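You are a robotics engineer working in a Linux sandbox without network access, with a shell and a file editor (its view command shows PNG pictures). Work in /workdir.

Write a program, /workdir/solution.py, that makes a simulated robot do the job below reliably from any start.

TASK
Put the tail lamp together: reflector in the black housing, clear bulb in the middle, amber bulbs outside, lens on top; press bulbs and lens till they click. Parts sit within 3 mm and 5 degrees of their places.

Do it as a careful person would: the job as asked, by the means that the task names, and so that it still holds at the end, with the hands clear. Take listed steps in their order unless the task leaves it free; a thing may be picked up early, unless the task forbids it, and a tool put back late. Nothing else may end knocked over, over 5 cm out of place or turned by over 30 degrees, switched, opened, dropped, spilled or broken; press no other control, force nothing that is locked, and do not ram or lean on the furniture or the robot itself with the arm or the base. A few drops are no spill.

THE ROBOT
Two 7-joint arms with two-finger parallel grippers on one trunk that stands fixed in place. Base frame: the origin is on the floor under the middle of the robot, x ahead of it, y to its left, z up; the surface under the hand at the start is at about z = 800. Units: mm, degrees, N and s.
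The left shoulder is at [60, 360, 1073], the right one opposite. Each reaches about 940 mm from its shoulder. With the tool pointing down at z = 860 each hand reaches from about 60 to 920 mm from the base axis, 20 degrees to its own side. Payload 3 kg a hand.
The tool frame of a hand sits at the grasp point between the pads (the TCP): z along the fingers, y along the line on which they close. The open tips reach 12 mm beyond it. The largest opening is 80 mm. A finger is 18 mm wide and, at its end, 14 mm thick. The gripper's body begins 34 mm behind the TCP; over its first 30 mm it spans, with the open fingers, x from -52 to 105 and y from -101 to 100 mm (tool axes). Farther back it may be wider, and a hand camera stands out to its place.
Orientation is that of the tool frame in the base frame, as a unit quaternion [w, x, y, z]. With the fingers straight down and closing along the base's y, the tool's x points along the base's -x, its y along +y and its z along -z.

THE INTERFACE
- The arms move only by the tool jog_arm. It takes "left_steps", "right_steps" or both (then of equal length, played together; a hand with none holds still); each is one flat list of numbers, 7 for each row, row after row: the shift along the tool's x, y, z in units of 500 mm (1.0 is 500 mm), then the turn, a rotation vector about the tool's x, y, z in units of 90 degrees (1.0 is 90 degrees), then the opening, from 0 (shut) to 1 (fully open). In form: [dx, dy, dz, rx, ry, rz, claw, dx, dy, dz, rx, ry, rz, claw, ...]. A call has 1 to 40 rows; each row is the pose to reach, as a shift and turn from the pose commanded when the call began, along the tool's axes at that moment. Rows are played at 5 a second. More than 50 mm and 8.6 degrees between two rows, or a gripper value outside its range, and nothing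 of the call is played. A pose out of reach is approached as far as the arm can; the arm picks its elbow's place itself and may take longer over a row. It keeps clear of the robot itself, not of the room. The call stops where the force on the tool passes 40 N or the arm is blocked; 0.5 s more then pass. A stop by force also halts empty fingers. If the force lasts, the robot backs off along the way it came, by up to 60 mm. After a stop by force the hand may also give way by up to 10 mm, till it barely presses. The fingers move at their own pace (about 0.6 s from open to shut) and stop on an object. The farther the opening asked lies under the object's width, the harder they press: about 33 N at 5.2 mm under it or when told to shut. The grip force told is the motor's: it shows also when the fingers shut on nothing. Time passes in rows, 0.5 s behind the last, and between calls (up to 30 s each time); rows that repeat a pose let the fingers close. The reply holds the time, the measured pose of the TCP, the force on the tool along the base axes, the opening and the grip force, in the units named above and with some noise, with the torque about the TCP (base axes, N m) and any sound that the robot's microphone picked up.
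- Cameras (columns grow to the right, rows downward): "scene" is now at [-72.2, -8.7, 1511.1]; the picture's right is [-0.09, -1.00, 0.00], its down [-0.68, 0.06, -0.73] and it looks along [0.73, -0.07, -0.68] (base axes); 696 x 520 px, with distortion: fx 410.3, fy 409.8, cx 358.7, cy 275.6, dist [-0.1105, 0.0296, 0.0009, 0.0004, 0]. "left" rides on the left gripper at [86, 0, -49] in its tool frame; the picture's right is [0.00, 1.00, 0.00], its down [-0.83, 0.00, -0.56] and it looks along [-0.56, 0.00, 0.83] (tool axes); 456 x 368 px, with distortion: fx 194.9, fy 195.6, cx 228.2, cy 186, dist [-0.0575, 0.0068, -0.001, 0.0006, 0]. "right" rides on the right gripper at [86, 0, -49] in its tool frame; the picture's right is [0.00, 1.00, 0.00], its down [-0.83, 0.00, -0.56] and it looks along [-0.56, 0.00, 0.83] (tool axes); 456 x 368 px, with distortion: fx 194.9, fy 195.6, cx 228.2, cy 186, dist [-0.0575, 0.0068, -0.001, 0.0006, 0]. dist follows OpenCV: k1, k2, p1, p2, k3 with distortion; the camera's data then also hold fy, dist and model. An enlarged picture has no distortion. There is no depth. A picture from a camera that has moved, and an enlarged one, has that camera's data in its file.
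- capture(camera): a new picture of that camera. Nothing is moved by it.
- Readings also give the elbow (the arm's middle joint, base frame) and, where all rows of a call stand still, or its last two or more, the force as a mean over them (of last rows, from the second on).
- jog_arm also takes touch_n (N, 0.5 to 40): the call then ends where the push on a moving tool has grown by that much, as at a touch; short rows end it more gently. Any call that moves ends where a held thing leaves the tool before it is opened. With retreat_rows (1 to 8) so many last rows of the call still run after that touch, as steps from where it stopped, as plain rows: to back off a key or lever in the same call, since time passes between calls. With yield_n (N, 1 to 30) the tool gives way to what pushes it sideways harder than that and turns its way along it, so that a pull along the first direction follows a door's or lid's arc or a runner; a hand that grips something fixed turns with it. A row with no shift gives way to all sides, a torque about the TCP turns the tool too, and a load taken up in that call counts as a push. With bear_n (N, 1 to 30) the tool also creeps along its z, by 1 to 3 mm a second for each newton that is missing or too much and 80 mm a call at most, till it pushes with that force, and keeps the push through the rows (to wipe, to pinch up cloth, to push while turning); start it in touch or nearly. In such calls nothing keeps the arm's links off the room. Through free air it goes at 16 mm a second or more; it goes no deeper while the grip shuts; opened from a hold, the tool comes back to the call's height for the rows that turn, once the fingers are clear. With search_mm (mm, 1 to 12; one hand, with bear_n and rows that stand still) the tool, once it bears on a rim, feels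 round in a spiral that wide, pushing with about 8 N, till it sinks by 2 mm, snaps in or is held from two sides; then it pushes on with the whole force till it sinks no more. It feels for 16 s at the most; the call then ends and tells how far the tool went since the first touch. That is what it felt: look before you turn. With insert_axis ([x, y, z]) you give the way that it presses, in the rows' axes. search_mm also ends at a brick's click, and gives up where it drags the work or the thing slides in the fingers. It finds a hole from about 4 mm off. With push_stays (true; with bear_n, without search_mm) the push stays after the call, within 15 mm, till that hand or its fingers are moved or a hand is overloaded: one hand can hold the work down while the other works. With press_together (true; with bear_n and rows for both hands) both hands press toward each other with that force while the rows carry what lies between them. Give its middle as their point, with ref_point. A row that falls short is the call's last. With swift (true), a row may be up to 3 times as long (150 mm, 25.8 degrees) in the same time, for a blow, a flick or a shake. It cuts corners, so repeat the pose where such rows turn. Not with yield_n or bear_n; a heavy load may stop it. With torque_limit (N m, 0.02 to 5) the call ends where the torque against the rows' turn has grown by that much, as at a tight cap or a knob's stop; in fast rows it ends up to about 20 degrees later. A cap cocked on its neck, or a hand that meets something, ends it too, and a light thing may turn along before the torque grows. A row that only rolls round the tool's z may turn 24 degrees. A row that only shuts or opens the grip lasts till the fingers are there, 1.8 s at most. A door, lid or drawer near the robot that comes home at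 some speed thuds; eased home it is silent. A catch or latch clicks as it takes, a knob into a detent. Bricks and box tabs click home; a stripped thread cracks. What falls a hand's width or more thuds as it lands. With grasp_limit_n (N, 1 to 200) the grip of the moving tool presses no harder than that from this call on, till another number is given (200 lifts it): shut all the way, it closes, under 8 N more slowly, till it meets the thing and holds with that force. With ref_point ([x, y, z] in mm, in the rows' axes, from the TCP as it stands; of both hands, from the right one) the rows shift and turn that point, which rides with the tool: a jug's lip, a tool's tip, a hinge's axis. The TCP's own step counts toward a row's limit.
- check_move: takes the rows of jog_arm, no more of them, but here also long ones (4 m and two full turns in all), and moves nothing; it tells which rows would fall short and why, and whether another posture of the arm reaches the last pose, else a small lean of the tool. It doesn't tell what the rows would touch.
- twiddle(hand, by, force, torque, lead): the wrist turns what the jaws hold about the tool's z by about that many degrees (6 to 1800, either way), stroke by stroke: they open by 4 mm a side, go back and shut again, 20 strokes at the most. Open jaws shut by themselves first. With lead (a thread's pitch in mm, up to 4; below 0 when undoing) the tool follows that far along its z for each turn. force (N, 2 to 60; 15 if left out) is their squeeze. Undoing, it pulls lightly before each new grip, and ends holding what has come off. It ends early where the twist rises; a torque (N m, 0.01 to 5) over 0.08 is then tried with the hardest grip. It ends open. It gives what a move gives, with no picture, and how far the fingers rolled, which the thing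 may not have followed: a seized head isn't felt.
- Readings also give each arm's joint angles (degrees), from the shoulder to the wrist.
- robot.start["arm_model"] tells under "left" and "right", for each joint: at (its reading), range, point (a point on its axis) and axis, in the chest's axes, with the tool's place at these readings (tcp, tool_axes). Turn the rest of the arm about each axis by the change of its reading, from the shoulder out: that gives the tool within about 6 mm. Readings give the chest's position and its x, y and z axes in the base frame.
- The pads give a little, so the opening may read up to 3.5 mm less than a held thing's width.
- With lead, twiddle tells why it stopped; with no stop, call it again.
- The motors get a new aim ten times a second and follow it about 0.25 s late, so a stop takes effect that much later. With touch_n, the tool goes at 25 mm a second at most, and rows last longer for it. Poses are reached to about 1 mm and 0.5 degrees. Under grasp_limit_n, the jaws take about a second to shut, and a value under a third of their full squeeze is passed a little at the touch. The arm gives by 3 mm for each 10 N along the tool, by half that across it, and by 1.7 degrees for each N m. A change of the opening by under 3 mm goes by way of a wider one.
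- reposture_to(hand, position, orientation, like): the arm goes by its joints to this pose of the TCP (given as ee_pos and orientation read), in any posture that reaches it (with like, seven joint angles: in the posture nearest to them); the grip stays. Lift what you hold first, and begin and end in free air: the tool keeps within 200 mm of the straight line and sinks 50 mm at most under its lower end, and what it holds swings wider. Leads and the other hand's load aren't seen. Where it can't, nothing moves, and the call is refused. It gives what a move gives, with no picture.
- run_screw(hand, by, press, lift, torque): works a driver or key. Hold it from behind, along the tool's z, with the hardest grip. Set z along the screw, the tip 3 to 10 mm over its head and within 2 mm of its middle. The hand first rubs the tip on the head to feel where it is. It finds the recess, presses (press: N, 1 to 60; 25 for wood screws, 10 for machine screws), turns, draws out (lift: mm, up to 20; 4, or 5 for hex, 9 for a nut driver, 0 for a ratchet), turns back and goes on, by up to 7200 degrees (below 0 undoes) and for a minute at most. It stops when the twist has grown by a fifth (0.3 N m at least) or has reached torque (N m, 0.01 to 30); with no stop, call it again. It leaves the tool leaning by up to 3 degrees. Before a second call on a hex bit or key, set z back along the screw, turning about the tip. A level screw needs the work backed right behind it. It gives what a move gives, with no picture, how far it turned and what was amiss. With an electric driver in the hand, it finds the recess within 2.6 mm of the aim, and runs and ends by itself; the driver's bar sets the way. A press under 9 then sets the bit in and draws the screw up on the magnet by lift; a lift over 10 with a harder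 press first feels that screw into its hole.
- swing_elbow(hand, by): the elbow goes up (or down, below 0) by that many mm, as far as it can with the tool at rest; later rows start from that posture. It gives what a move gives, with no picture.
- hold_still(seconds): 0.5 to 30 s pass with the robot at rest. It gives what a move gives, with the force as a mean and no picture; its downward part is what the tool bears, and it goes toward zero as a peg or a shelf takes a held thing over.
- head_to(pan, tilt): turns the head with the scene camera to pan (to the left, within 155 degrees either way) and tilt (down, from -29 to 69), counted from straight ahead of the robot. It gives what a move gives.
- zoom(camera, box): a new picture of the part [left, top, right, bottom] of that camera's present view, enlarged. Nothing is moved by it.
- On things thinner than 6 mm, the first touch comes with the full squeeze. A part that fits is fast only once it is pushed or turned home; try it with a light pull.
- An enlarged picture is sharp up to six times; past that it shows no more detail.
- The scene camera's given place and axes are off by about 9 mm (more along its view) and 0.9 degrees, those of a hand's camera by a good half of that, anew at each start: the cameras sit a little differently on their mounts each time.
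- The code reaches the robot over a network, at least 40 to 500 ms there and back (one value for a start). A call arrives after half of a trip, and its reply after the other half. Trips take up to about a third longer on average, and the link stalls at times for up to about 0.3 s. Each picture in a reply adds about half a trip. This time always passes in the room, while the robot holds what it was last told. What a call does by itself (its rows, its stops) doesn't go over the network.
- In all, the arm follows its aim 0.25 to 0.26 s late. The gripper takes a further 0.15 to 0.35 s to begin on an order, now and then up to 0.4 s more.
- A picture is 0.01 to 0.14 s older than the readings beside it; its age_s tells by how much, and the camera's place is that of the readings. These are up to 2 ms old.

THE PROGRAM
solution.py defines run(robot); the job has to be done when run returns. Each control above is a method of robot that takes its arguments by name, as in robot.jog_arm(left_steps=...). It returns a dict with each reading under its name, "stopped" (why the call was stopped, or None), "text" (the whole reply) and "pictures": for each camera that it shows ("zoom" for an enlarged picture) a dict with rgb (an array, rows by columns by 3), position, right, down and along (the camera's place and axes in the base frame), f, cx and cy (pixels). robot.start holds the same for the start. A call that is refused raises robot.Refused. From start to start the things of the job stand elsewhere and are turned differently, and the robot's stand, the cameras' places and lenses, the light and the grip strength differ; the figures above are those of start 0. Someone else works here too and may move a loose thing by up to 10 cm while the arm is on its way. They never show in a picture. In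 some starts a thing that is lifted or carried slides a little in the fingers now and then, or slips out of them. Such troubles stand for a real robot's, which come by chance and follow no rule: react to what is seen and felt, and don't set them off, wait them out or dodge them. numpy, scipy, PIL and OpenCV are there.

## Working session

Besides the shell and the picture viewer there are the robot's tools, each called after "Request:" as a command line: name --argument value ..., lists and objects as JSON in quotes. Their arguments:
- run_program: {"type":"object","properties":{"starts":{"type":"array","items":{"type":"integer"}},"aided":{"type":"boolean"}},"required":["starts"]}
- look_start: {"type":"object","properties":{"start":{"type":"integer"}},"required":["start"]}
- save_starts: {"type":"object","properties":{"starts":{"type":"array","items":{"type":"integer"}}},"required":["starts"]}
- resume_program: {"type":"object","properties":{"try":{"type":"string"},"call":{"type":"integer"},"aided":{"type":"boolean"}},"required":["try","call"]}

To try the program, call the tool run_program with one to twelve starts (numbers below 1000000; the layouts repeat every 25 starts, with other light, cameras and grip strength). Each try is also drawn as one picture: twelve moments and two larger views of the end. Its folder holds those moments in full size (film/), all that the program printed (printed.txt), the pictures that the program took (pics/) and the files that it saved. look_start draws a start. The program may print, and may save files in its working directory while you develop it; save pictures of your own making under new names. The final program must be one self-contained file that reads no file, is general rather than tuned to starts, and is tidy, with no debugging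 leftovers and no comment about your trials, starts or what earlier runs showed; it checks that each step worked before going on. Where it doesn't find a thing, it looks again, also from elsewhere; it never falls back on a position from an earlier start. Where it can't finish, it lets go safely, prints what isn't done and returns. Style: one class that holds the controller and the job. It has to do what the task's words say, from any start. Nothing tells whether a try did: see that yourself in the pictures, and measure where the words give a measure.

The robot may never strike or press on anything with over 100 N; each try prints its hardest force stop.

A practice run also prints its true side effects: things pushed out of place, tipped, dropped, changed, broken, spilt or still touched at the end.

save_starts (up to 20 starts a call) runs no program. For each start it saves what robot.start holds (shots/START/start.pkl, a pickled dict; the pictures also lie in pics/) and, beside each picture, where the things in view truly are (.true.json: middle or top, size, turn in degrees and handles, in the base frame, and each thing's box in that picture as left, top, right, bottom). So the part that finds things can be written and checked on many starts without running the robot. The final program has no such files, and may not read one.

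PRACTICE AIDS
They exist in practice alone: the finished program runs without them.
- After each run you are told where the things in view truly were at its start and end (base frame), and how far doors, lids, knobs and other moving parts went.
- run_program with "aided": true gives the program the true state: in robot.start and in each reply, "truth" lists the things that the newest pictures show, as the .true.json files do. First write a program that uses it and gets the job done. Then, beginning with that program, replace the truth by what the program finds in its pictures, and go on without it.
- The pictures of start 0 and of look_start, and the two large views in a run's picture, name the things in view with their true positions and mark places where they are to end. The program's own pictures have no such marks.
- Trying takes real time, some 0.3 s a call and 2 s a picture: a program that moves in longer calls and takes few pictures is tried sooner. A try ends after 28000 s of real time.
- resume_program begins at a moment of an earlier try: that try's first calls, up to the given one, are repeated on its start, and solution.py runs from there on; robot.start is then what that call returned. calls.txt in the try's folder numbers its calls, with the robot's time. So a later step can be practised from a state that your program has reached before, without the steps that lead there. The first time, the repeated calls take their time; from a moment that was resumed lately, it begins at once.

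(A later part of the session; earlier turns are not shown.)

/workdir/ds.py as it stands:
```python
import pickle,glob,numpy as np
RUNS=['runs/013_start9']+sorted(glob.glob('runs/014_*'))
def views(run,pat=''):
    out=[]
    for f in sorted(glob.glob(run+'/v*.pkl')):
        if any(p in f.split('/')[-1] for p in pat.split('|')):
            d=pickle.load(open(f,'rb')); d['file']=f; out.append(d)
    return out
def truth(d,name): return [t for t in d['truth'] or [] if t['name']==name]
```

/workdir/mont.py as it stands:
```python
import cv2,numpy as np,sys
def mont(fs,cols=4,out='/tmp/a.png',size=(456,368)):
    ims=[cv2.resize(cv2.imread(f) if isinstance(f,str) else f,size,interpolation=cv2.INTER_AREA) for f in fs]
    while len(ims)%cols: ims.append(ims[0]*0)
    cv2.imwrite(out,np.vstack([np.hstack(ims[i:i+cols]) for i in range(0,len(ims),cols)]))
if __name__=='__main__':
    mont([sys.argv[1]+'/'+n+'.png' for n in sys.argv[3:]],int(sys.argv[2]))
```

```bash
cd /workdir && sed -n 730,1010p src/lamp.py
```

```text
        return left

    def grip_fallen(self, kind, p, R, across):
        """Chooses the hand and the stance that take a fallen part from above, its jaws turned by `across` from the usual way."""
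        axis = R[:, 2 if kind in BULBS else 0]
        tips = p + 8 * axis[2] * axis - 6 * UP if kind in BULBS else p + 10 * R[:, 2]
        tips[2] -= self.table[self.hand]
        if kind in BULBS and self.over_lamp(p):
            tips[2] = max(tips[2], RIM + 0.5)
        yaw = np.degrees(np.arctan2(axis[1], axis[0])) + across
        tops = self.fitted_tops()
        _, hand, *angles = min(
            (self.strain(hand, tips + (TABLE + 12) * UP, (yaw + half, pitch, roll), tops) + abs(pitch) + 2 * abs(roll)
             + 10 * (half % 360 == 0) + 15 * (hand != self.hand), hand, yaw + half, pitch, roll)
            for hand in HANDS for half in range(-360, 361, 180) for pitch in (0, -20, 20) for roll in (0, -12, 12))
        self.use(hand)
        return np.r_[tips + self.table[hand] * UP - 12 * tool_axes(*angles)[:, 2], angles]

    def stands(self, kind, p, rest):
        """Looks from close by whether a bulb stands at p on something of this height, and notes its pose if so."""
        p = np.r_[p[:2], self.table[self.hand] + rest]
        self.look_from(p + 20 * UP, 140, -23, 170)
        score, q, Q = self.match(self.picture(p + 20 * UP, 40), kind, p, np.eye(3), (4, 4, 0), (0, 0, 90), gap=1)[0]
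        if score > SURE["standing_bulb"]:
            self.known[kind], self.rest[kind] = (q, Q), rest
        return score > SURE["standing_bulb"]

    def recover_bulb(self, kind, p):
        """Gets a fallen bulb to stand: it is laid on the table where the reflector was, and from there stood on the lens."""
        endwise = False
        for _ in range(8):
            seen = self.find_fallen(kind, p)
            if not seen:
                return False
            q, Q = seen
            height = q[2] - self.table[self.hand]
            rest = min(SUPPORTS, key=lambda rest: abs(rest + GLASS - height))
            if Q[2, 2] > 0.85 and not self.over_lamp(q) and self.stands(kind, q, rest):
                return True
            flat = height < 15
            endwise = endwise and flat
            grip = self.grip_fallen(kind, q, Q, 90 * endwise)
            dome = tool_axes(*grip[3:])[:, 0] @ Q[:, 2]
            if flat and dome > 0.5 and grip[4] == 0:
                self.search("lens")
                lens, L = self.known["lens"]
                angles = self.bearing(self.hand, lens) - 140 * SIDE[self.hand], -90, 0
                along = tool_axes(*angles)[:, 2]
                place = lens - 62 * np.sign(along @ L[:, 0]) * L[:, 0] + (SUPPORTS[-1] + GLASS) * UP
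                p = self.transfer(kind, grip, np.r_[place - 6 * along, angles], BULB["width"])
                if self.stands(kind, p + 6 * along, SUPPORTS[-1]):
                    return True
            else:
                place = self.origin["reflector"][0]
                yaw = self.bearing(self.hand, place) - SIDE[self.hand] * (90 if endwise else 180 * (dome > 0))
                p = self.transfer(kind, grip, np.r_[place + 22 * UP, yaw, grip[4], 0], BULB["tall" if endwise else "width"])
            endwise = not endwise and apart(p, q) < 20
        return False

    def recover_box(self, kind, p, R):
        """Finds the fallen reflector or lens; if it lies askew, it is set down level where it stood at first."""
        for _ in range(4):
            seen = self.sight_box(kind, self.look_twice(np.r_[p[:2], TABLE + 20], 260, 170), p, R)
            if not seen:
                return False
            q, Q = seen
            if Q[2, 2] > 0.995 and q[2] < self.table[self.hand] + 5:
                self.known[kind] = q, spin(heading(Q))
                return True
            grip = self.grip_fallen(kind, q, Q, 0)
            place, home = self.origin[kind]
            goal = np.r_[place + 22 * UP, grip[3] + wrap(heading(home) - grip[3]), grip[4], 0]
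            p = self.transfer(kind, grip, goal, PARTS[kind]["width"])
            R = spin(self.aim[self.hand][3])
        return False

    # ---- Carrying and fitting

    def held_pose(self):
        tcp, axes = self.pose(self.hand)
        return tcp + axes @ self.held["p"], axes @ self.held["R"]

    def holding(self):
        return self.now[self.hand + "_opening"] > PARTS[self.held["kind"]]["width"] - 5

    def slid(self):
        """Looks at the held part and notes how it sits in the fingers now; tells whether it has slid."""
        kind = self.held["kind"]
        p, R = self.held_pose()
        tcp, tool = self.pose(self.hand)
        axes = spin(heading(tool))
        view = self.picture(p + 20 * UP, 32 if kind in BULBS else 110)
        stayed = self.match(view, kind, p, R, (1, 2, 0), gap=0.6, axes=axes)[0]
        if kind in BULBS:
            _, q, Q = self.match(view, kind, p, R, (8, 2, 10), gap=1.5, axes=axes)[0]
            moved = self.match(view, kind, q, Q, (3, 1, 3), (0, 11, 40), gap=0.8, axes=axes)[0]
        else:
            moved = self.match(view, kind, p, R, (12, 2, 10), (0, 8, 2), axes=axes)[0]
        slid = moved[0] > stayed[0] + 0.06
        _, q, Q = moved if slid else stayed
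        self.held.update(p=tool.T @ (q - tcp), R=tool.T @ Q)
        return slid

    def stance_for(self, offset, height, nudge=(0, 0)):
        """The stance that puts the held part's foot at a height over its place in the lamp."""
        p, R = self.socket(offset)
        end = self.held["end"]
        options = [stance(p + R @ np.r_[nudge, height] - axes @ self.held["p"], axes, end)
                   for axes in (R @ self.held["R"].T, spin(180) @ R @ self.held["R"].T)]
        return min(options, key=lambda option: abs(option[3] - end))

    def sight_lamp(self, offset):
        """Measures the lamp past the held part until two looks agree."""
        bulb = self.held["kind"] in BULBS
        for attempt in range(8):
            before = self.known["lamp"][0]
            over = self.stance_for(offset, CARRY)
            ahead, aside, _ = spin(over[3]).T
            aside = aside * np.sign(aside @ (self.shoulder[self.hand] - over[:3]))
            wide = attempt in (3, 6)
            self.travel(offset_by(over, 150 * UP + 120 * aside if wide else 15 * ahead if bulb else 105 * aside), step=25)
            if not self.holding():
                return
            if not self.measure("lamp", 135, 115 if attempt < 3 else 200):
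                if attempt == 6:
                    self.search("lamp")
            elif apart(before, self.known["lamp"][0]) < 6 and not wide:
                return
        raise RuntimeError("the lamp was not found")

    def correct_lamp(self, kind, p, radius, reach, sure):
        """Corrects the lamp's place by one of its parts, looked at from close by."""
        lamp, R = self.known["lamp"]
        score, q, _ = self.match(self.picture(p + 20 * UP, radius), kind, p, R, (reach, reach, 0), gap=1.2)[0]
        if score > sure:
            self.known["lamp"] = lamp + q - p, R

    def entered(self):
        part = PARTS[self.held["kind"]]
        height = self.held_pose()[0][2] - self.table[self.hand]
        return self.holding() and (self.clicked() or height < (part["entry"] + part["guided"]) / 2)

    def feel_in(self):
        """Circles the held part on the rim that it has met, bearing down lightly, so that it finds its way in."""
        start = self.aim[self.hand]
        spiral = np.tile(circle(8), (3, 1)) * np.linspace(0.8, 3, 24)[:, None]
        self.move([offset_by(start, way) for way in spiral] + [start], step=1, bear_n=2)
        self.aim[self.hand] = stance(*self.pose(self.hand), start[3])

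    def lower_in(self, offset):
        """Carries the held part to the lamp and guides it into its place; tells whether that worked."""
        kind = self.held["kind"]
        part = PARTS[kind]
        for attempt, nudge in enumerate(NUDGES if kind in BULBS else NUDGES[:2]):
            self.sight_lamp(offset)
            if not self.holding():
                return False
            if kind in BULBS:
                self.correct_lamp("slot", self.socket(offset)[0], 35, 2.5, SURE["slot"])
            if attempt or kind in BULBS:
                self.slid()
            if (self.move(self.stance_for(offset, CARRY), step=25)
                    and self.move(self.stance_for(offset, part["entry"] + 10), step=10, touch_n=4)
                    and self.holding() and (kind not in BULBS or self.in_place("lamp"))):
                if kind == "lens":
                    self.correct_lamp("reflector", self.socket(0)[0] + FLOOR * UP, 110, 5, SURE["through_lens"])
                self.slid()
                if self.settle(self.stance_for(offset, part["entry"] + 2.5, nudge), step=5, touch_n=4):
                    self.lift(self.stance_for(offset, part["guided"])[2] - self.aim[self.hand][2], step=1.5, touch_n=4)
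                    if kind not in BULBS and self.holding() and not self.entered():
                        self.feel_in()
                    if self.entered():
                        return True
            if not self.holding():
                break
        return False

    def put_back(self):
        """Lowers the held part to where it was taken."""
        home = self.held["home"]
        self.travel(offset_by(home, CARRY * UP), step=25)
        self.move(offset_by(home, 20 * UP), step=10, touch_n=4)
        self.settle(home, step=3, touch_n=3)

    def let_go(self):
        self.jaws(PARTS[self.held["kind"]]["width"] + 14)
        self.held = None

    def clicked(self):
        return self.sounds[-1:] == ["snap"]

    def press(self):
        """Pushes down in small steps until the click."""
        for _ in range(8):
            if self.clicked() or self.now[self.hand + "_wrist_force"][2] > 22:
                break
            self.lift(-1.5, step=0.75)

    def sits_in_lamp(self, kind, offset):
        """Looks whether a part stands upright in its place in the lamp."""
        p, R = self.socket(offset)
        yaw, pitch = self.aim[self.hand][3:5]
        seat = PARTS[kind]["seat"]
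        if kind in BULBS:
            self.travel(np.r_[self.grasp_point(kind, p + 40 * UP, R, yaw, pitch), yaw, pitch, 0], step=15)
            self.measure("lamp", 10)
            p, R = self.socket(offset)
            score, q, Q = self.match(self.picture(p + 30 * UP, 40), kind, p + (seat + 2) * UP, R, (3, 3, 3), gap=1, axes=R)[0]
            return self.clicked() or score > SURE["seated_bulb"]
        self.travel(np.r_[p + 125 * UP, yaw + wrap(heading(R) - yaw), pitch, 0], step=20)
        score, q, Q = self.match(self.picture(p + 30 * UP, 110), kind, p + seat * UP, R, (8, 8, 8), (6, 6, 4), axes=R)[0]
        if score < SURE[kind] or abs(q[2] - p[2] - seat) > 3 or Q[2, 2] < np.cos(np.radians(3)):
            return False
        self.known["lamp"] = q, spin(heading(Q))
        return True

    def press_home(self, kind, offset):
        """Presses a bulb or the lens down with the shut fingertips; tells whether it has clicked."""
        for _ in range(3):
            if self.clicked():
                break
            self.jaws(0)
            angles = self.aim[self.hand][3:]
            top = self.socket(offset)[0] + (PARTS[kind]["seat"] + PARTS[kind]["tall"]) * UP
            self.settle(np.r_[top - 3 * UP - 22 * tool_axes(*angles)[:, 2], angles], step=10, touch_n=4)
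            if not self.lift(-10, step=1.5, touch_n=3):
                self.press()
            self.lift(20, step=15)
        return self.clicked()

    def fit(self, kind, offset):
        """Brings one part into the lamp and checks that it sits there."""
        self.origin.pop(kind, None)
        for _ in range(8):
            self.pick(kind, offset)
            self.sounds = []
            if self.lower_in(offset):
                if kind == "lens":
                    self.press()
            elif self.holding():
                self.put_back()
            p, R = self.held_pose()
            self.let_go()
            near = apart(p, self.socket(offset)[0]) < 40
            if near and self.sits_in_lamp(kind, offset) and (kind == "reflector" or self.press_home(kind, offset)):
                self.fitted.append((kind, offset))
                self.known[kind], self.rest[kind] = self.origin[kind], PARTS[kind]["rest"]
                return
            self.known[kind] = p, spin(heading(R))
            if not (self.recover_bulb(kind, p) if kind in BULBS else self.recover_box(kind, *self.known[kind])):
                self.search(kind)
        raise RuntimeError(f"the {kind} part does not stay in the lamp")

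    def run(self):
        steps = (("reflector", 0), ("clear", 0), ("amber", -50), ("amber", 50), ("lens", 0))
        try:
            for self.hand in HANDS:
                self.park()
            for thing in ("lamp", "reflector", "amber", "clear", "lens"):
                self.search(thing)
            self.use("right")
            for kind, offset in steps:
                self.fit(kind, offset)
        except (RuntimeError, self.robot.Refused) as trouble:
            print(f"Stopped: {trouble}. Not fitted:", ", ".join(kind for kind, _ in steps[len(self.fitted):]))
            if self.held:
                if self.holding():
                    self.put_back()
                self.let_go()
        else:
            print("The tail lamp is together.")
        self.park()


def run(robot):
    TailLampJob(robot).run()
```

```bash
cd /workdir && cat src/dev.py src/exp9.py src/exp11.py off.py build.sh; ls runs | tail -20
```

```text
import pickle, time, traceback
LOG = open('log.txt', 'w')
np.set_printoptions(suppress=True, precision=2, linewidth=200)
def log(*a): print(*a, file=LOG, flush=True)
def short(v):
    if isinstance(v, np.ndarray): return f'yaw{heading(v):.1f}' if v.shape == (3, 3) else str(v.round(2))
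    if isinstance(v, (tuple, list)): return '(' + ' '.join(short(x) for x in v[:10]) + ')'
    if isinstance(v, dict): return 'view'
    if isinstance(v, (float, np.floating)): return f'{v:.2f}'
    return str(v)

class Dev(TailLampJob):
    n = 0; calls = 0; stack = []; events = []; truth = None
    def jog(self, rows, **opt):
        ok = super().jog(rows, **opt); L = self.now; h = self.hand; self.calls += 1
        log(f"    {L['time_s']:.1f} {h[0]}", opt or '', L[h+'_ee_pos'], 'F', L[h+'_wrist_force'], 'M', L[h+'_moment'], 'op', L[h+'_opening'], L[h+'_finger_force'], 'q47', L[h+'_joint angles'][3], L[h+'_joint angles'][6], (L['stopped'] or '')[:200 if L['stopped'] and 'as much as' not in L['stopped'] else 40], L.get('heard', ''), [v for k, v in L.items() if 'out of reach' in k] or '')
        if L['stopped'] and 'as much as' not in L['stopped']: self.events.append('STOP ' + L['stopped'][:80])
        if any('out of reach' in k for k in L): self.events.append('REACH')
        if L.get('heard') and L['heard'] != 'snap': self.events.append(L['heard'])
        return ok
    def picture(self, point, radius, camera=None):
        v = super().picture(point, radius, camera); self.n += 1; h = v['camera']
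        tag = '_'.join(self.stack[-2:]).replace(' ', '')
        d = dict(view={k: x for k, x in v.items() if k not in ('rgb', 'logs')}, tag=tag, hand=h, tool=self.pose(self.hand), aim=self.aim.get(h), known=dict(self.known), held=self.held and dict(self.held), fitted=list(self.fitted), table=dict(self.table), mount=dict(self.mount), truth=self.robot.truth)
        pickle.dump(d, open(f'w{self.n:03d}_{tag}.pkl', 'wb')); log('    pic', self.n, tag)
        return v
    def match(self, view, kind, *a, **k):
        f = super().match(view, kind, *a, **k)
        if self.stack[-1].split(':')[0] != 'solve_mount' and not (kind in BULBS and a[2] == (2, 2, 0) and f[0][0] < 0.3):
            log('      match', kind, a[2], short(f[0]), f'tilt{np.degrees(np.arccos(min(1, f[0][2][2, 2]))):.1f}', [round(x[0], 2) for x in f[1:] if apart(x[1], f[0][1]) > 8][:2])
        return f

def traced(name):
    f = getattr(TailLampJob, name)
    def g(self, *a, **k):
        self.stack.append(name + (':' + a[0] if a and isinstance(a[0], str) else ''))
        log('>', name, short([x for x in a if not isinstance(x, list)]))
        try: r = f(self, *a, **k)
        finally: self.stack.pop()
        if r is not None: log('<', name, short(r))
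        if name == 'slid' and r:
            p, R = self.held_pose(); self.events.append('slid ' + self.held['kind']); log('   held', self.held['p'], short(R))
        if name == 'pick': log('   held', self.held['p'], short(self.held_pose()[1]), self.aim[self.hand][3])
        if name == 'search' and self.mount: self.events.append('search ' + a[0])
        if name == 'sight_lamp':
            self.sights = getattr(self, 'sights', 0) + 1
            if self.sights > 1: self.events.append('retry ' + self.held['kind'])
        if name == 'pick': self.sights = 0
        if name == 'transfer': self.events.append(f'transfer {a[0]} p{a[2][4]:.0f} w{a[3]} moved {apart(r, a[1]):.0f}')
        if name == 'stands': self.events.append(f'stands {r}')
        if name in ('find_fallen', 'sight_box'): self.events.append('found ' + (f'{r[0].round()} tilt {np.degrees(np.arccos(min(1, r[1][2, 2]))):.0f}' if r else 'nothing')); tr = [(t['centre'], t['tilt']) for t in self.robot.truth or [] if a[0] in t['name']]; log('   TRUTH', tr); self.events[-1] += ' T' + str(min(tr, key=lambda t: apart(np.array(t[0]), r[0] if r else np.zeros(3)))) if tr else ''
        if name == 'feel_in': self.events.append('feel ' + self.held['kind'])
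        return r
    setattr(Dev, name, g)
for name in 'fit pick plan approach lower_in sight_lamp slid correct_lamp press_home feel_in press sits_in_lamp search survey calibrate solve_mount put_back in_place recover_bulb recover_box stands find_fallen sight_bulb sight_box grip_fallen transfer'.split(): traced(name)

class Spy:
    truth = None
    def __init__(self, robot): self.r = robot; self.start = robot.start; self.Refused = robot.Refused; self.count = 0
    def __getattr__(self, name):
        f = getattr(self.r, name)
        def g(**k):
            rep = f(**k); self.count += 1
            if name == 'zoom': self.truth = rep.pop('truth', None)
            return rep
        return g

def run(robot):
    job = Dev(Spy(robot)); t = time.process_time()
    try: job.run()
    except Exception: log(traceback.format_exc()); print(traceback.format_exc()[-600:])
    print(job.events, f"t={job.now['time_s']:.0f} cpu={time.process_time() - t:.0f} pics={job.n}")

_sl = Dev.sight_lamp
def sight_lamp(self, offset):
    kind = self.held['kind']
    if not hasattr(self, 'rng'):
        self.rng = np.random.default_rng(int(abs(sum(self.robot.start['right_ee_pos'])) * 10)); self.done = set()
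    rng = self.rng; key = len(self.fitted)
    if key in DROPS and key not in self.done:
        self.done.add(key); phase = rng.choice(PHASES)
        over = self.stance_for(offset, CARRY)
        if phase == 'travel':
            over = offset_by(over, 15 * spin(over[3])[:, 0] + np.r_[rng.normal(0, 10, 2), 0])
            self.rise(over[2]); f = rng.uniform(0.0, 0.45); start = self.aim[self.hand]
            self.move(start + f * (over - start) * 0.8, step=25)
            self.claw[self.hand] = 0.45 if kind in BULBS else 1; self.move(start + (f + 0.3) * (over - start), step=25)
        else:
            _sl(self, offset)
            if not self.holding(): return
            over = self.stance_for(offset, CARRY)
            if phase == 'entry': self.move(over); self.move(self.stance_for(offset, rng.uniform(27, 45), rng.normal(0, 1.5, 2)), step=10)
            if phase == 'over': q = offset_by(over, np.r_[rng.normal(0, 16, 2), 0]); q[3] += rng.normal(0, 6); self.travel(q)
            self.jaws(PARTS[kind]['width'] + 20)
        self.jaws(0)
        log('#### DROP', kind, phase, self.robot.count); self.events.append(f'DROP {kind} {phase}')
        return
    _sl(self, offset)
Dev.sight_lamp = sight_lamp

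_sl = Dev.sight_lamp
def sight_lamp(self, offset):
    kind = self.held['kind']
    if not hasattr(self, 'rng'):
        self.rng = np.random.default_rng(int(abs(sum(self.robot.start['right_ee_pos'])) * 10)); self.done = []
    rng = self.rng
    if kind not in BULBS and self.done.count(kind) < 2:
        self.done.append(kind)
        over = self.stance_for(offset, CARRY); aside = spin(over[3])[:, 1]; aside = aside * np.sign(aside @ (self.shoulder[self.hand] - over[:3]))
        hover = offset_by(over, 105 * aside); self.rise(over[2]); start = self.aim[self.hand]
        a, b = (start, hover) if rng.uniform() < 0.5 else (hover, over)
        f = rng.uniform(0.3, 1.0)
        self.move(a, step=25); n = np.linalg.norm((b - a)[:3])
        self.move(a + max(0, f - 60 / n) * (b - a), step=25)
        self.claw[self.hand] = (PARTS[kind]['width'] + 20) / 80; self.move(a + f * (b - a), step=25)
        self.jaws(0)
        log('#### DROP', kind, self.robot.count); self.events.append(f'DROP {kind} leg{int(a is hover)} {f:.1f}')
        return
    _sl(self, offset)
Dev.sight_lamp = sight_lamp
import sys; sys.path.insert(0,'src')
from lamp import *
import lamp,pickle,glob,time
from ds import views,truth,RUNS
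from mont import mont
np.set_printoptions(suppress=True,linewidth=200,precision=2)
class R0: start=pickle.load(open('/workdir/shots/0/start.pkl','rb'))
J=TailLampJob(R0)
G=pickle.load(open('gold2.pkl','rb')); Z=pickle.load(open('goldz.pkl','rb'))
NAME=dict(housing='tail lamp housing',reflector='lamp reflector',lens='tail lamp lens',clear='clear bulb',amber='amber bulb')
def V(v):
    k=(v['file'].rsplit('/',1)[0],v['hand']); J.table[v['hand']]=Z.get(k,800.)
    return dict(J.as_view(v['view'],G.get(k,np.zeros(6))),camera=v['hand'])
def T(v,kind,near=None):
    L=[t for t in v['truth'] or [] if t['name']==NAME[kind]]
    if not L: return None
    near=v['tool'][0] if near is None and v['tool'] else near
    t=L[0] if near is None else min(L,key=lambda t:np.linalg.norm(np.array(t['centre'])-near))
    return np.array([*t['centre'][:2],t['foot_top_z'][0]]),spin(t['yaw'])
def W(run,pat=''):
    out=[]
    for f in sorted(glob.glob(f'runs/{run}/w*.pkl')):
        if any(p in f.split('/')[-1] for p in pat.split('|')):
            d=pickle.load(open(f,'rb')); d['file']=f; d['view'].update(rgb=d['view']['picture']['rgb'],logs={}); out.append(d)
    return out
def draw(view,kind,p,R,im=None,col=(0,255,0)):
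    im=view['rgb'][...,::-1].copy() if im is None else im; m=J.outline(kind,(view['eye']-p)@R)
    for u in J.project(view,m[:,:3]@R.T+p): cv2.circle(im,tuple(int(a*8) for a in np.clip(u,-1e4,1e4)),6,col,-1,cv2.LINE_AA,3)
    return im
def label(im,txt): im=np.ascontiguousarray(im); cv2.putText(im,txt,(3,14),0,.45,(0,255,255),1); return im
def show(run,pat='',cols=5,size=(365,298),out='/tmp/a.png'):
    mont([label(cv2.resize(d['view']['rgb'][...,::-1].copy(),size,interpolation=cv2.INTER_AREA),d['file'].split('/')[-1][1:-4]) for d in W(run,pat)],cols,size=size,out=out)
if __name__=='__main__': show(*sys.argv[1:3])
#!/bin/sh
cd /workdir; cat src/lamp.py src/dev.py > solution.py; python -m py_compile solution.py
030_start323
030_start324
031_start240
031_start241
031_start242
031_start243
031_start244
031_start245
031_start247
031_start249
032_start241
032_start243
033_start241
034_start241
034_start244
034_start245
035_start245
035_start250
035_start253
035_start264
```

```bash
cd /workdir && diff src/lamp_v4.py src/lamp.py | grep -n '^<' | head -120; grep -n "def sight_lamp" -A22 src/lamp_v4.py; grep -n "def find_boxes" -A24 src/lamp_v4.py
```

```text
2:< SURE = dict(housing=0.45, reflector=0.42, lens=0.28, clear=0.47, amber=0.2, slot=0.35, seated_bulb=0.35, through_lens=0.17)
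12:< AMBER = np.array([1.5, -1.1, 0.35])
16:<         self.fallen = None
25:<         def line(a, b, normal, colour, breadth, count):
26:<             return self.edges(np.linspace(a, b, count), normal, colour, breadth)
61:<             glass = self.shapes["glass"]
62:<             sight = unit(25 * UP - eye)
63:<             across = unit(np.cross(sight, [0.6, 0.8, 0.01]))
64:<             normals = circle(40)[:, :2] @ [across, np.cross(sight, across)]
65:<             rays = (glass - eye) / ((glass - eye) @ sight)[:, None]
66:<             contour = glass[np.argmax(rays @ normals.T, 0)]
67:<             rows = np.vstack([rows, self.edges(contour, normals, GREY + BRIGHT if kind == "clear" else AMBER, 9)])
71:<     def match(self, view, kind, p, R, reach, turn=(0, 0, 0), gap=2.0, tries=1, axes=np.eye(3), lift=UP):
77:<         scale = np.r_[1.0, 1, 1, (7, 7, 7) if kind in BULBS else (2, 1, 1)]
82:<             table = np.array([self.agreement(view, kind, *place(np.r_[middle, t]), (shifts - middle) @ slide.T, mesh) for t in turns])
87:<                 near, scores = rate(ticks, np.clip(2 * step, 0.4, gap))
91:<                 if step < 0.06:
95:<             return thing, PARTS[thing]["rest"]
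99:<         return any(apart(p, self.socket(offset)[0]) < margin for kind, offset in self.fitted if kind in BULBS)
107:<             found = self.match(view, kind, p, R, (reach, reach, 0), gap=3, tries=1 + reach // 15)
111:<         if kind == self.fallen and view["camera"] in self.mount and max(f[0] for f in found) < SURE[kind] + 0.13:
112:<             # What has slipped may lie askew on something else.
113:<             span = min(reach, 60)
114:<             askew = self.match(view, kind, p + 24 * UP, R, (span, span, 24), (36, 18, 30), gap=6, tries=4, axes=R)
115:<             found += [(score - 0.06, q, Q) for score, q, Q in askew]
117:<     def strain(self, hand, p, yaw, pitch, tops):
124:<         stretch = max(self.stretch(hand, p + z * UP, yaw, pitch) for z in (0, 50))
125:<         turn = SIDE[hand] * (yaw - self.bearing(hand, p))
126:<         q = (tops - p) @ tool_axes(yaw, pitch)
132:<         tops = [self.socket(o)[0] + 49 * UP for k, o in self.fitted if k in BULBS]
133:<         if "amber" in self.known:
134:<             p, row = self.known["clear" if kind == "clear" else "amber"]
135:<             tops += [p + 44 * n * row[:, 0] + 41 * UP for n in range(-2, 3)]
136:<         tops = np.reshape(tops, (-1, 3))
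141:<                 cost += 2 * self.strain(hand, self.grasp_point(kind, source, S, yaw, pitch), yaw, pitch, tops)
145:<                     strain = self.strain(hand, self.grasp_point(kind, target, T, end, pitch), end, pitch, tops)
149:<             if apart(p, self.known[kind][0]) > play or (kind not in BULBS and abs(turned) > play):
153:<         if kind not in self.known:
154:<             self.search(kind)
156:<                     self.fallen = None
306:<             self.travel(offset_by(over, 150 * UP + 120 * aside if wide else 15 * ahead if bulb else 125 * aside + 40 * UP), step=25)
314:<             self.fallen, self.known[kind] = kind, (p, spin(heading(R)))
315:<             self.search(kind)
664:    def sight_lamp(self, offset):
665-        """Measures the lamp past the held part until two looks agree."""
666-        bulb = self.held["kind"] in BULBS
667-        for attempt in range(8):
668-            before = self.known["lamp"][0]
669-            over = self.stance_for(offset, CARRY)
670-            ahead, aside, _ = spin(over[3]).T
671-            aside = aside * np.sign(aside @ (self.shoulder[self.hand] - over[:3]))
672-            wide = attempt in (3, 6)
673-            self.travel(offset_by(over, 150 * UP + 120 * aside if wide else 15 * ahead if bulb else 125 * aside + 40 * UP), step=25)
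674-            if not self.holding():
675-                return
676-            if not self.measure("lamp", 135, 115 if attempt < 3 else 200):
677-                if attempt == 6:
678-                    self.search("lamp")
679-            elif apart(before, self.known["lamp"][0]) < 6 and not wide:
680-                return
681-        raise RuntimeError("the lamp was not found")
682-
683-    def correct_lamp(self, kind, p, radius, reach, sure):
684-        """Corrects the lamp's place by one of its parts, looked at from close by."""
685-        lamp, R = self.known["lamp"]
686-        score, q, _ = self.match(self.picture(p + 20 * UP, radius), kind, p, R, (reach, reach, 0), gap=1.2)[0]
393:    def find_boxes(self, view, kind, p, R, reach):
394-        """Poses of the housing, the reflector or the lens, the likeliest first."""
395-        found = self.match(view, kind, p, R, (reach, reach, 0), (0, 0, 90), gap=6 if reach > 150 else 4.5, tries=5)
396-        if view["camera"] in self.mount:
397-            found += self.match(view, kind, p, R, (6, 6, 0), (0, 0, 4))
398-        else:
399-            # A camera that is not calibrated misjudges distances, and with them sizes.
400-            eye = view["eye"]
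401-            depth = max(24, 0.06 * np.linalg.norm(eye - p))
402-            found = [self.match(view, kind, q, Q, (12, 12, depth), (0, 0, 3), gap=3, lift=unit(eye - q))[0] for _, q, Q in found]
403-            found = [(score, eye + (q - eye) * (p - eye)[2] / (q - eye)[2], Q) for score, q, Q in found]
404-        if kind == self.fallen and view["camera"] in self.mount and max(f[0] for f in found) < SURE[kind] + 0.13:
405-            # What has slipped may lie askew on something else.
406-            span = min(reach, 60)
407-            askew = self.match(view, kind, p + 24 * UP, R, (span, span, 24), (36, 18, 30), gap=6, tries=4, axes=R)
408-            found += [(score - 0.06, q, Q) for score, q, Q in askew]
409-        found = [f for f in found if f[0] > SURE[kind] * (0.65 if np.linalg.norm(f[1] - p) < 3 else 1)]
410-        return sorted(found, key=lambda f: -f[0])
411-
412-    def recognise(self, view, thing, p, R, reach):
413-        """The pose of a thing within `reach` of p, or None."""
414-        kind, rest = self.model(thing)
415-        find = self.find_bulbs if kind in BULBS else self.find_boxes
416-        found = find(view, kind, np.r_[p[:2], self.table[view["camera"]] + rest], spin(heading(R)), reach)
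417-        if not found:
```

```bash
cd /workdir && cat runs/035_start245/printed.txt | head -30; grep -n "DROP" runs/035_start245/log.txt; tail -90 runs/035_start245/log.txt | cut -c1-220
```

```text
Stopped: the lamp was not found. Not fitted: lens
['DROP reflector leg1 1.0', 'found [ 707. -248.  823.] tilt 6 T([707.0, -249.0, 837.0], 7)', 'transfer reflector p0 w49 moved 197', 'found [600. -83. 800.] tilt 0 T([600.0, -83.0, 813.0], 0)', 'STOP stopped in row 6 (right hand): the held thing left the tool; the commanded pose ', 'DROP reflector leg1 0.4', 'found nothing T([616.0, -84.0, 813.0], 0)', 'search reflector', 'slid amber', 'DROP lens leg1 0.8', 'found [ 689. -247.  815.] tilt 26 T([681.0, -248.0, 827.0], 27)', 'transfer lens p0 w58 moved 0', 'found [ 669. -249.  800.] tilt 0 T([669.0, -249.0, 815.0], 0)', 'DROP lens leg0 0.8', 'found [ 655. -260.  800.] tilt 0 T([655.0, -260.0, 815.0], 0)'] t=784 cpu=176 pics=130
142:#### DROP reflector 42
221:#### DROP reflector 86
609:#### DROP lens 266
842:#### DROP lens 384
    pic 115 lower_in_sight_lamp
      match reflector (135, 135, 0) (0.16 [ 729.44 -213.17  807.86] yaw108.8) tilt0.0 [0.13, 0.12]
      match reflector (6, 6, 0) (0.33 [ 743.09 -246.58  807.86] yaw94.6) tilt0.0 []
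    701.7 r  [633.1, -254.2, 900.2] F [0.6, 1.0, -0.5] M [-0.02, 0.02, -0.03] op 57.9 16.0 q47 120.4 -85.1   
    703.8 r  [618.0, -255.5, 1035.5] F [-0.4, -0.5, -1.7] M [-0.04, 0.01, 0.0] op 57.9 16.6 q47 117.5 -84.0   
    pic 116 lower_in_sight_lamp
      match reflector (135, 135, 0) (0.38 [ 744.91 -247.29  807.86] yaw95.1) tilt0.0 [0.15, 0.11]
      match reflector (6, 6, 0) (0.28 [ 743.09 -247.33  807.86] yaw96.9) tilt0.0 []
    707.3 r  [633.6, -254.3, 884.6] F [0.5, 0.3, -1.6] M [-0.03, -0.01, -0.01] op 57.9 16.8 q47 120.5 -85.8   
    pic 117 lower_in_sight_lamp
      match reflector (135, 135, 0) (0.16 [ 729.64 -212.72  807.86] yaw108.3) tilt0.0 [0.13, 0.12]
      match reflector (6, 6, 0) (0.33 [ 743.09 -246.73  807.86] yaw94.3) tilt0.0 []
    709.7 r  [632.5, -254.2, 884.4] F [-0.2, -0.5, -0.8] M [0.04, 0.0, -0.01] op 57.9 17.1 q47 120.7 -85.8   
    pic 118 lower_in_sight_lamp
      match reflector (135, 135, 0) (0.17 [ 729.36 -213.06  807.86] yaw108.3) tilt0.0 [0.13, 0.12]
      match reflector (6, 6, 0) (0.35 [ 743.09 -246.81  807.86] yaw94.6) tilt0.0 []
    712.2 r  [631.6, -254.9, 899.4] F [-0.7, 0.7, -1.7] M [0.0, 0.0, -0.01] op 57.9 16.1 q47 120.7 -85.6   
    714.2 r  [616.8, -257.1, 1033.5] F [-0.4, 0.3, 0.2] M [-0.01, 0.03, -0.01] op 57.9 17.0 q47 118.0 -84.3   
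    pic 119 lower_in_sight_lamp
      match reflector (135, 135, 0) (0.39 [ 744.74 -246.7   807.86] yaw94.9) tilt0.0 [0.14, 0.14]
      match reflector (6, 6, 0) (0.28 [ 743.09 -246.73  807.86] yaw96.1) tilt0.0 []
> search (lamp)
    717.3 r  [736.6, -265.5, 984.1] F [-0.9, -0.7, -0.3] M [0.01, -0.03, -0.02] op 57.9 16.8 q47 90.6 -77.3   
    pic 120 sight_lamp_search:lamp
      match reflector (135, 135, 0) (0.40 [ 744.66 -247.4   807.86] yaw95.1) tilt0.0 [0.16, 0.15]
      match reflector (6, 6, 0) (0.23 [ 743.09 -247.41  807.86] yaw96.9) tilt0.0 []
    720.3 r  [738.1, -245.5, 985.0] F [0.6, 0.4, 0.2] M [0.0, 0.0, -0.01] op 57.9 16.7 q47 100.3 -102.1   
    pic 121 sight_lamp_search:lamp
      match reflector (135, 135, 0) (0.18 [ 651.12 -124.15  807.86] yaw39.2) tilt0.0 [0.18, 0.14]
      match reflector (6, 6, 0) (0.25 [ 742.64 -246.73  807.86] yaw92.5) tilt0.0 []
    726.0 r  [381.1, -401.2, 1090.7] F [0.0, 0.4, -0.2] M [-0.01, -0.01, 0.0] op 57.9 16.9 q47 153.4 -1.7   
> survey (lamp)
    pic 122 search:lamp_survey:lamp
      match reflector (330, 330, 0) (0.26 [762.31 253.69 808.  ] yaw89.3) tilt0.0 [0.18, 0.17]
      match reflector (12, 12, np.float64(61.88661483713582)) (0.24 [721.4  244.39 840.91] yaw89.5) tilt0.0 []
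      match reflector (12, 12, np.float64(61.88661483713582)) (0.19 [718.71 244.66 774.04] yaw89.2) tilt0.0 []
      match reflector (12, 12, np.float64(61.88661483713582)) (0.17 [529.05 203.83 823.79] yaw89.7) tilt0.0 []
      match reflector (12, 12, np.float64(61.88661483713582)) (0.14 [727.21 240.14 766.79] yaw91.0) tilt0.0 []
      match reflector (12, 12, np.float64(61.88661483713582)) (0.07 [832.61 270.32 824.09] yaw91.7) tilt0.0 []
    pic 123 search:lamp_survey:lamp
      match reflector (330, 330, 0) (0.26 [757.66 262.79 808.  ] yaw89.9) tilt0.0 [0.22, 0.1]
      match reflector (12, 12, np.float64(63.03292025600591)) (0.20 [710.18 253.25 846.11] yaw89.7) tilt0.0 []
      match reflector (12, 12, np.float64(63.03292025600591)) (0.17 [712.18 254.35 775.99] yaw89.4) tilt0.0 []
      match reflector (12, 12, np.float64(63.03292025600591)) (0.10 [1020.91  314.08  773.6 ] yaw89.6) tilt0.0 []
      match reflector (12, 12, np.float64(63.03292025600591)) (0.12 [807.99 273.17 841.01] yaw89.6) tilt0.0 []
      match reflector (12, 12, np.float64(63.03292025600591)) (0.06 [662.97 470.61 815.11] yaw109.5) tilt0.0 []
    pic 124 search:lamp_survey:lamp
      match reflector (330, 330, 0) (0.10 [ 853.15 -452.62  808.  ] yaw99.3) tilt0.0 [0.1, 0.09]
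      match reflector (12, 12, np.float64(63.426007946267596)) (0.10 [ 846.45 -449.39  813.15] yaw99.4) tilt0.0 []
      match reflector (12, 12, np.float64(63.426007946267596)) (0.13 [ 334.71 -430.03  851.  ] yaw92.8) tilt0.0 []
      match reflector (12, 12, np.float64(63.426007946267596)) (0.12 [ 799.22 -421.84  827.72] yaw7.7) tilt0.0 []
      match reflector (12, 12, np.float64(63.426007946267596)) (0.08 [ 367.96 -394.23  762.96] yaw112.6) tilt0.0 []
      match reflector (12, 12, np.float64(63.426007946267596)) (0.06 [ 552.14 -571.73  806.49] yaw152.1) tilt0.0 []
< survey False
    742.0 r  [484.7, -239.5, 1044.8] F [-0.4, -0.6, -1.6] M [0.02, -0.01, 0.01] op 57.9 16.7 q47 137.8 -60.2   
    745.2 r  [588.1, -79.4, 996.2] F [0.3, -0.3, -0.6] M [-0.01, 0.03, 0.0] op 57.9 17.4 q47 128.7 -123.3   
    pic 125 sight_lamp_search:lamp
      match reflector (135, 135, 0) (0.14 [546.56 -65.49 807.86] yaw86.6) tilt0.0 [0.13, 0.12]
      match reflector (6, 6, 0) (0.04 [594.   -74.   807.86] yaw86.7) tilt0.0 []
    748.5 r  [766.9, -78.1, 995.7] F [-0.3, 0.2, -0.7] M [-0.04, 0.01, 0.02] op 57.9 16.5 q47 90.7 -134.2   
    pic 126 sight_lamp_search:lamp
      match reflector (135, 135, 0) (0.13 [ 717.98 -117.86  807.86] yaw80.9) tilt0.0 [0.13, 0.12]
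      match reflector (6, 6, 0) (0.02 [774.   -74.   807.86] yaw86.0) tilt0.0 []
    752.0 r  [588.7, 116.4, 995.9] F [-0.2, 0.7, -0.9] M [0.01, -0.03, -0.03] op 57.9 16.8 q47 103.4 -129.1   
    pic 127 sight_lamp_search:lamp
      match reflector (135, 135, 0) (0.14 [539.39 139.86 807.86] yaw101.0) tilt0.0 [0.13, 0.13]
      match reflector (6, 6, 0) (0.05 [596.17 122.68 807.86] yaw89.5) tilt0.0 []
    755.0 r  [767.8, 117.2, 995.0] F [0.6, -0.4, -1.2] M [0.01, -0.02, 0.01] op 57.9 16.5 q47 51.7 -138.5   
    pic 128 sight_lamp_search:lamp
      match reflector (135, 135, 0) (0.14 [725.92 118.65 807.86] yaw93.2) tilt0.0 [0.1, 0.07]
      match reflector (6, 6, 0) (0.03 [776.2  125.85 807.86] yaw93.4) tilt0.0 []
    759.5 r  [586.7, -273.4, 998.3] F [-0.3, 1.0, -0.4] M [-0.01, 0.0, -0.02] op 57.9 16.5 q47 140.7 -120.4   
    pic 129 sight_lamp_search:lamp
      match reflector (135, 135, 0) (0.15 [ 549.04 -251.62  807.86] yaw67.9) tilt0.0 [0.14, 0.14]
      match reflector (6, 6, 0) (0.03 [ 597.62 -283.55  807.86] yaw91.7) tilt0.0 []
    763.4 r  [766.5, -276.1, 993.6] F [-0.3, 0.0, -0.3] M [-0.01, 0.0, 0.03] op 57.9 16.3 q47 104.2 -134.8   
    pic 130 sight_lamp_search:lamp
      match reflector (135, 135, 0) (0.16 [ 718.27 -282.64  807.86] yaw65.6) tilt0.0 [0.15, 0.15]
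      match reflector (6, 6, 0) (0.05 [ 774.6  -286.    807.86] yaw87.5) tilt0.0 []
> put_back ()
    767.7 r  [655.3, -259.0, 883.4] F [0.1, 0.1, -0.5] M [-0.01, -0.02, -0.02] op 57.9 17.0 q47 115.2 -97.3   
    770.2 r {'touch_n': 4} [655.7, -259.9, 842.0] F [0.6, 0.0, -0.6] M [0.0, -0.01, -0.01] op 57.9 16.8 q47 115.5 -99.0   
    772.5 r {'touch_n': 3} [656.6, -259.6, 821.8] F [0.4, 0.7, -0.7] M [0.01, -0.01, 0.0] op 57.9 17.1 q47 115.0 -99.3   
    773.5 r {'touch_n': 3} [655.2, -259.9, 820.6] F [0.2, 0.2, -0.9] M [0.0, -0.02, 0.04] op 57.9 17.2 q47 115.3 -99.8   
    774.5 r {'touch_n': 3} [655.8, -259.3, 821.5] F [-0.2, 0.5, -0.9] M [-0.02, 0.02, -0.01] op 57.9 16.7 q47 115.1 -99.2   
    775.6 r {'touch_n': 3} [654.8, -260.9, 820.6] F [-0.4, -0.4, -0.6] M [-0.03, 0.05, -0.01] op 57.9 17.2 q47 115.4 -99.4   
    776.6 r {'touch_n': 3} [654.6, -259.1, 821.2] F [-0.3, 0.4, 0.5] M [0.15, -0.04, -0.06] op 57.9 16.4 q47 115.2 -99.4   
    777.8 r  [654.6, -259.0, 821.2] F [-0.4, 0.9, 0.4] M [-0.01, 0.01, 0.0] op 71.7 0.1 q47 115.2 -99.4   
    780.2 r  [655.0, -260.5, 930.4] F [0.4, -0.4, 0.0] M [-0.01, 0.06, 0.01] op 71.7 0.1 q47 114.8 -97.0   
    784.0 r  [380.2, -399.7, 1091.6] F [0.6, 0.5, -0.1] M [-0.01, 0.01, 0.0] op 71.7 0.0 q47 153.7 -0.1   
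```

```bash
cd /workdir && sed -n 842,930p runs/035_start245/log.txt | cut -c1-200; python off.py 035_start245 "w10|w11"
```

```text
#### DROP lens 384
< lower_in False
    661.0 r  [642.8, -272.9, 885.6] F [0.1, -0.4, 0.2] M [-0.01, 0.0, -0.02] op 71.9 0.0 q47 118.1 71.3   
> recover_box (lens [ 640.57 -253.64  863.49] yaw-85.8)
    662.0 r  [643.3, -272.8, 900.3] F [0.5, -1.0, 0.0] M [-0.04, 0.01, -0.02] op 71.9 0.1 q47 118.0 72.5   
    666.0 r  [636.8, -260.3, 948.2] F [0.7, 0.2, 0.2] M [0.01, -0.02, 0.02] op 71.9 0.0 q47 104.0 -21.3   
    670.1 r  [629.9, -247.7, 995.6] F [0.1, -0.6, -0.7] M [-0.01, 0.04, 0.0] op 71.9 0.0 q47 129.4 -113.5   
    pic 107 fit:lens_recover_box:lens
    673.7 r  [623.4, -284.0, 992.6] F [-0.8, 0.0, -0.8] M [0.04, 0.03, -0.01] op 71.9 0.1 q47 115.4 -48.6   
    pic 108 fit:lens_recover_box:lens
> sight_box (lens [ 640.57 -253.64  863.49] yaw-85.8)
      match lens (120, 120, 0) (0.58 [ 654.58 -260.03  799.86] yaw-77.1) tilt0.0 []
< sight_box ([ 654.58 -260.03  799.86] yaw-77.1)
   TRUTH [([655.0, -260.0, 815.0], 0)]
< recover_box True
> pick (lens 0)
> plan (lens 0)
< plan (right 102.90 0 94.42)
    677.4 r  [623.4, -283.9, 992.6] F [0.7, 0.4, 0.4] M [0.02, 0.02, 0.02] op 73.7 0.0 q47 115.4 -48.7   
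> approach (lens 102.90 0 0)
    679.5 r  [654.5, -260.2, 899.7] F [-0.6, -0.3, -0.1] M [0.02, 0.03, 0.01] op 73.7 0.1 q47 115.5 -94.6   
    pic 109 pick:lens_approach:lens
      match lens (65, 65, 0) (0.58 [ 654.61 -259.91  799.86] yaw-76.9) tilt0.0 [0.12]
      match lens (6, 6, 0) (0.58 [ 654.58 -259.88  799.86] yaw-76.9) tilt0.0 []
    681.5 r  [654.5, -260.6, 853.2] F [-0.2, 0.3, 0.1] M [0.01, 0.01, 0.0] op 73.7 0.0 q47 115.7 -94.7   
    pic 110 pick:lens_approach:lens
      match lens (65, 65, 0) (0.55 [ 654.74 -260.08  799.86] yaw-76.9) tilt0.0 [0.13, 0.11]
      match lens (6, 6, 0) (0.55 [ 654.76 -260.06  799.86] yaw-76.9) tilt0.0 []
    684.2 r {'touch_n': 4} [653.4, -261.2, 821.4] F [0.3, 0.3, 0.6] M [-0.01, 0.01, -0.03] op 73.7 0.1 q47 115.6 -94.8   
    685.2 r {'touch_n': 4} [654.4, -260.4, 821.4] F [0.0, -0.1, -0.6] M [0.0, 0.0, 0.0] op 73.7 0.1 q47 115.3 -94.7   
    686.2 r {'touch_n': 4} [654.4, -260.4, 821.4] F [-0.3, 1.2, 0.0] M [0.02, -0.04, -0.02] op 73.7 0.1 q47 115.3 -94.7   
    687.3 r {'touch_n': 4} [654.7, -260.0, 820.8] F [1.4, 0.6, -0.3] M [0.01, 0.03, -0.01] op 73.7 0.0 q47 115.6 -95.0   
    688.4 r {'touch_n': 4} [655.0, -259.8, 820.5] F [-0.5, 0.2, 0.6] M [-0.03, -0.03, 0.01] op 73.7 0.0 q47 115.4 -95.0   
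    pic 111 pick:lens_approach:lens
      match lens (65, 65, 0) (0.41 [ 654.68 -260.06  799.86] yaw-76.8) tilt0.0 [0.09, 0.07]
      match lens (6, 6, 0) (0.41 [ 654.69 -260.06  799.86] yaw-76.8) tilt0.0 []
< approach True
    691.2 r {'grasp_limit_n': 20} [655.0, -259.8, 820.6] F [-1.0, 0.8, 0.2] M [0.0, 0.01, 0.0] op 57.9 16.7 q47 115.4 -95.0   
    pic 112 fit:lens_pick:lens
      match lens (10, 10, 0) (0.41 [ 654.64 -260.02  799.86] yaw-76.8) tilt0.0 []
      match lens (6, 6, 0) (0.41 [ 654.69 -259.99  799.86] yaw-76.9) tilt0.0 []
   held [ 0.19  0.44 20.73] yaw-76.9 103.14719270425776
> lower_in (0)
> sight_lamp (0)
    693.3 r  [655.5, -261.5, 884.2] F [-0.7, -0.8, -0.6] M [-0.04, -0.03, -0.03] op 57.9 16.7 q47 115.7 -94.6   
    694.6 r  [633.9, -255.6, 885.3] F [-0.4, 1.0, -0.4] M [0.01, 0.05, 0.0] op 57.9 16.7 q47 120.4 -85.4   
    pic 113 lower_in_sight_lamp
      match reflector (135, 135, 0) (0.20 [ 644.98 -231.42  807.86] yaw4.6) tilt0.0 [0.15, 0.12]
      match reflector (6, 6, 0) (0.37 [ 743.09 -246.51  807.86] yaw95.9) tilt0.0 []
    696.9 r  [632.2, -254.2, 884.9] F [-0.2, -0.1, -0.9] M [0.01, 0.0, 0.03] op 57.9 16.9 q47 120.8 -85.2   
    pic 114 lower_in_sight_lamp
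      match reflector (135, 135, 0) (0.17 [ 728.71 -213.56  807.86] yaw108.8) tilt0.0 [0.12, 0.11]
      match reflector (6, 6, 0) (0.31 [ 743.09 -246.88  807.86] yaw93.6) tilt0.0 []
    699.1 r  [633.0, -254.3, 883.4] F [0.0, -1.3, -1.4] M [-0.01, 0.0, -0.02] op 57.9 16.6 q47 120.6 -85.2   
    pic 115 lower_in_sight_lamp
      match reflector (135, 135, 0) (0.16 [ 729.44 -213.17  807.86] yaw108.8) tilt0.0 [0.13, 0.12]
      match reflector (6, 6, 0) (0.33 [ 743.09 -246.58  807.86] yaw94.6) tilt0.0 []
    701.7 r  [633.1, -254.2, 900.2] F [0.6, 1.0, -0.5] M [-0.02, 0.02, -0.03] op 57.9 16.0 q47 120.4 -85.1   
    703.8 r  [618.0, -255.5, 1035.5] F [-0.4, -0.5, -1.7] M [-0.04, 0.01, 0.0] op 57.9 16.6 q47 117.5 -84.0   
    pic 116 lower_in_sight_lamp
      match reflector (135, 135, 0) (0.38 [ 744.91 -247.29  807.86] yaw95.1) tilt0.0 [0.15, 0.11]
      match reflector (6, 6, 0) (0.28 [ 743.09 -247.33  807.86] yaw96.9) tilt0.0 []
    707.3 r  [633.6, -254.3, 884.6] F [0.5, 0.3, -1.6] M [-0.03, -0.01, -0.01] op 57.9 16.8 q47 120.5 -85.8   
    pic 117 lower_in_sight_lamp
      match reflector (135, 135, 0) (0.16 [ 729.64 -212.72  807.86] yaw108.3) tilt0.0 [0.13, 0.12]
      match reflector (6, 6, 0) (0.33 [ 743.09 -246.73  807.86] yaw94.3) tilt0.0 []
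    709.7 r  [632.5, -254.2, 884.4] F [-0.2, -0.5, -0.8] M [0.04, 0.0, -0.01] op 57.9 17.1 q47 120.7 -85.8   
    pic 118 lower_in_sight_lamp
      match reflector (135, 135, 0) (0.17 [ 729.36 -213.06  807.86] yaw108.3) tilt0.0 [0.13, 0.12]
      match reflector (6, 6, 0) (0.35 [ 743.09 -246.81  807.86] yaw94.6) tilt0.0 []
    712.2 r  [631.6, -254.9, 899.4] F [-0.7, 0.7, -1.7] M [0.0, 0.0, -0.01] op 57.9 16.1 q47 120.7 -85.6   
    714.2 r  [616.8, -257.1, 1033.5] F [-0.4, 0.3, 0.2] M [-0.01, 0.03, -0.01] op 57.9 17.0 q47 118.0 -84.3   
    pic 119 lower_in_sight_lamp
      match reflector (135, 135, 0) (0.39 [ 744.74 -246.7   807.86] yaw94.9) tilt0.0 [0.14, 0.14]
      match reflector (6, 6, 0) (0.28 [ 743.09 -246.73  807.86] yaw96.1) tilt0.0 []
> search (lamp)
    717.3 r  [736.6, -265.5, 984.1] F [-0.9, -0.7, -0.3] M [0.01, -0.03, -0.02] op 57.9 16.8 q47 90.6 -77.3   
    pic 120 sight_lamp_search:lamp
      match reflector (135, 135, 0) (0.40 [ 744.66 -247.4   807.86] yaw95.1) tilt0.0 [0.16, 0.15]
      match reflector (6, 6, 0) (0.23 [ 743.09 -247.41  807.86] yaw96.9) tilt0.0 []
    720.3 r  [738.1, -245.5, 985.0] F [0.6, 0.4, 0.2] M [0.0, 0.0, -0.01] op 57.9 16.7 q47 100.3 -102.1   
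    pic 121 sight_lamp_search:lamp
      match reflector (135, 135, 0) (0.18 [ 651.12 -124.15  807.86] yaw39.2) tilt0.0 [0.18, 0.14]
      match reflector (6, 6, 0) (0.25 [ 742.64 -246.73  807.86] yaw92.5) tilt0.0 []
    726.0 r  [381.1, -401.2, 1090.7] F [0.0, 0.4, -0.2] M [-0.01, -0.01, 0.0] op 57.9 16.9 q47 153.4 -1.7   
> survey (lamp)
    pic 122 search:lamp_survey:lamp
      match reflector (330, 330, 0) (0.26 [762.31 253.69 808.  ] yaw89.3) tilt0.0 [0.18, 0.17]
      match reflector (12, 12, np.float64(61.88661483713582)) (0.24 [721.4  244.39 840.91] yaw89.5) tilt0.0 []
```

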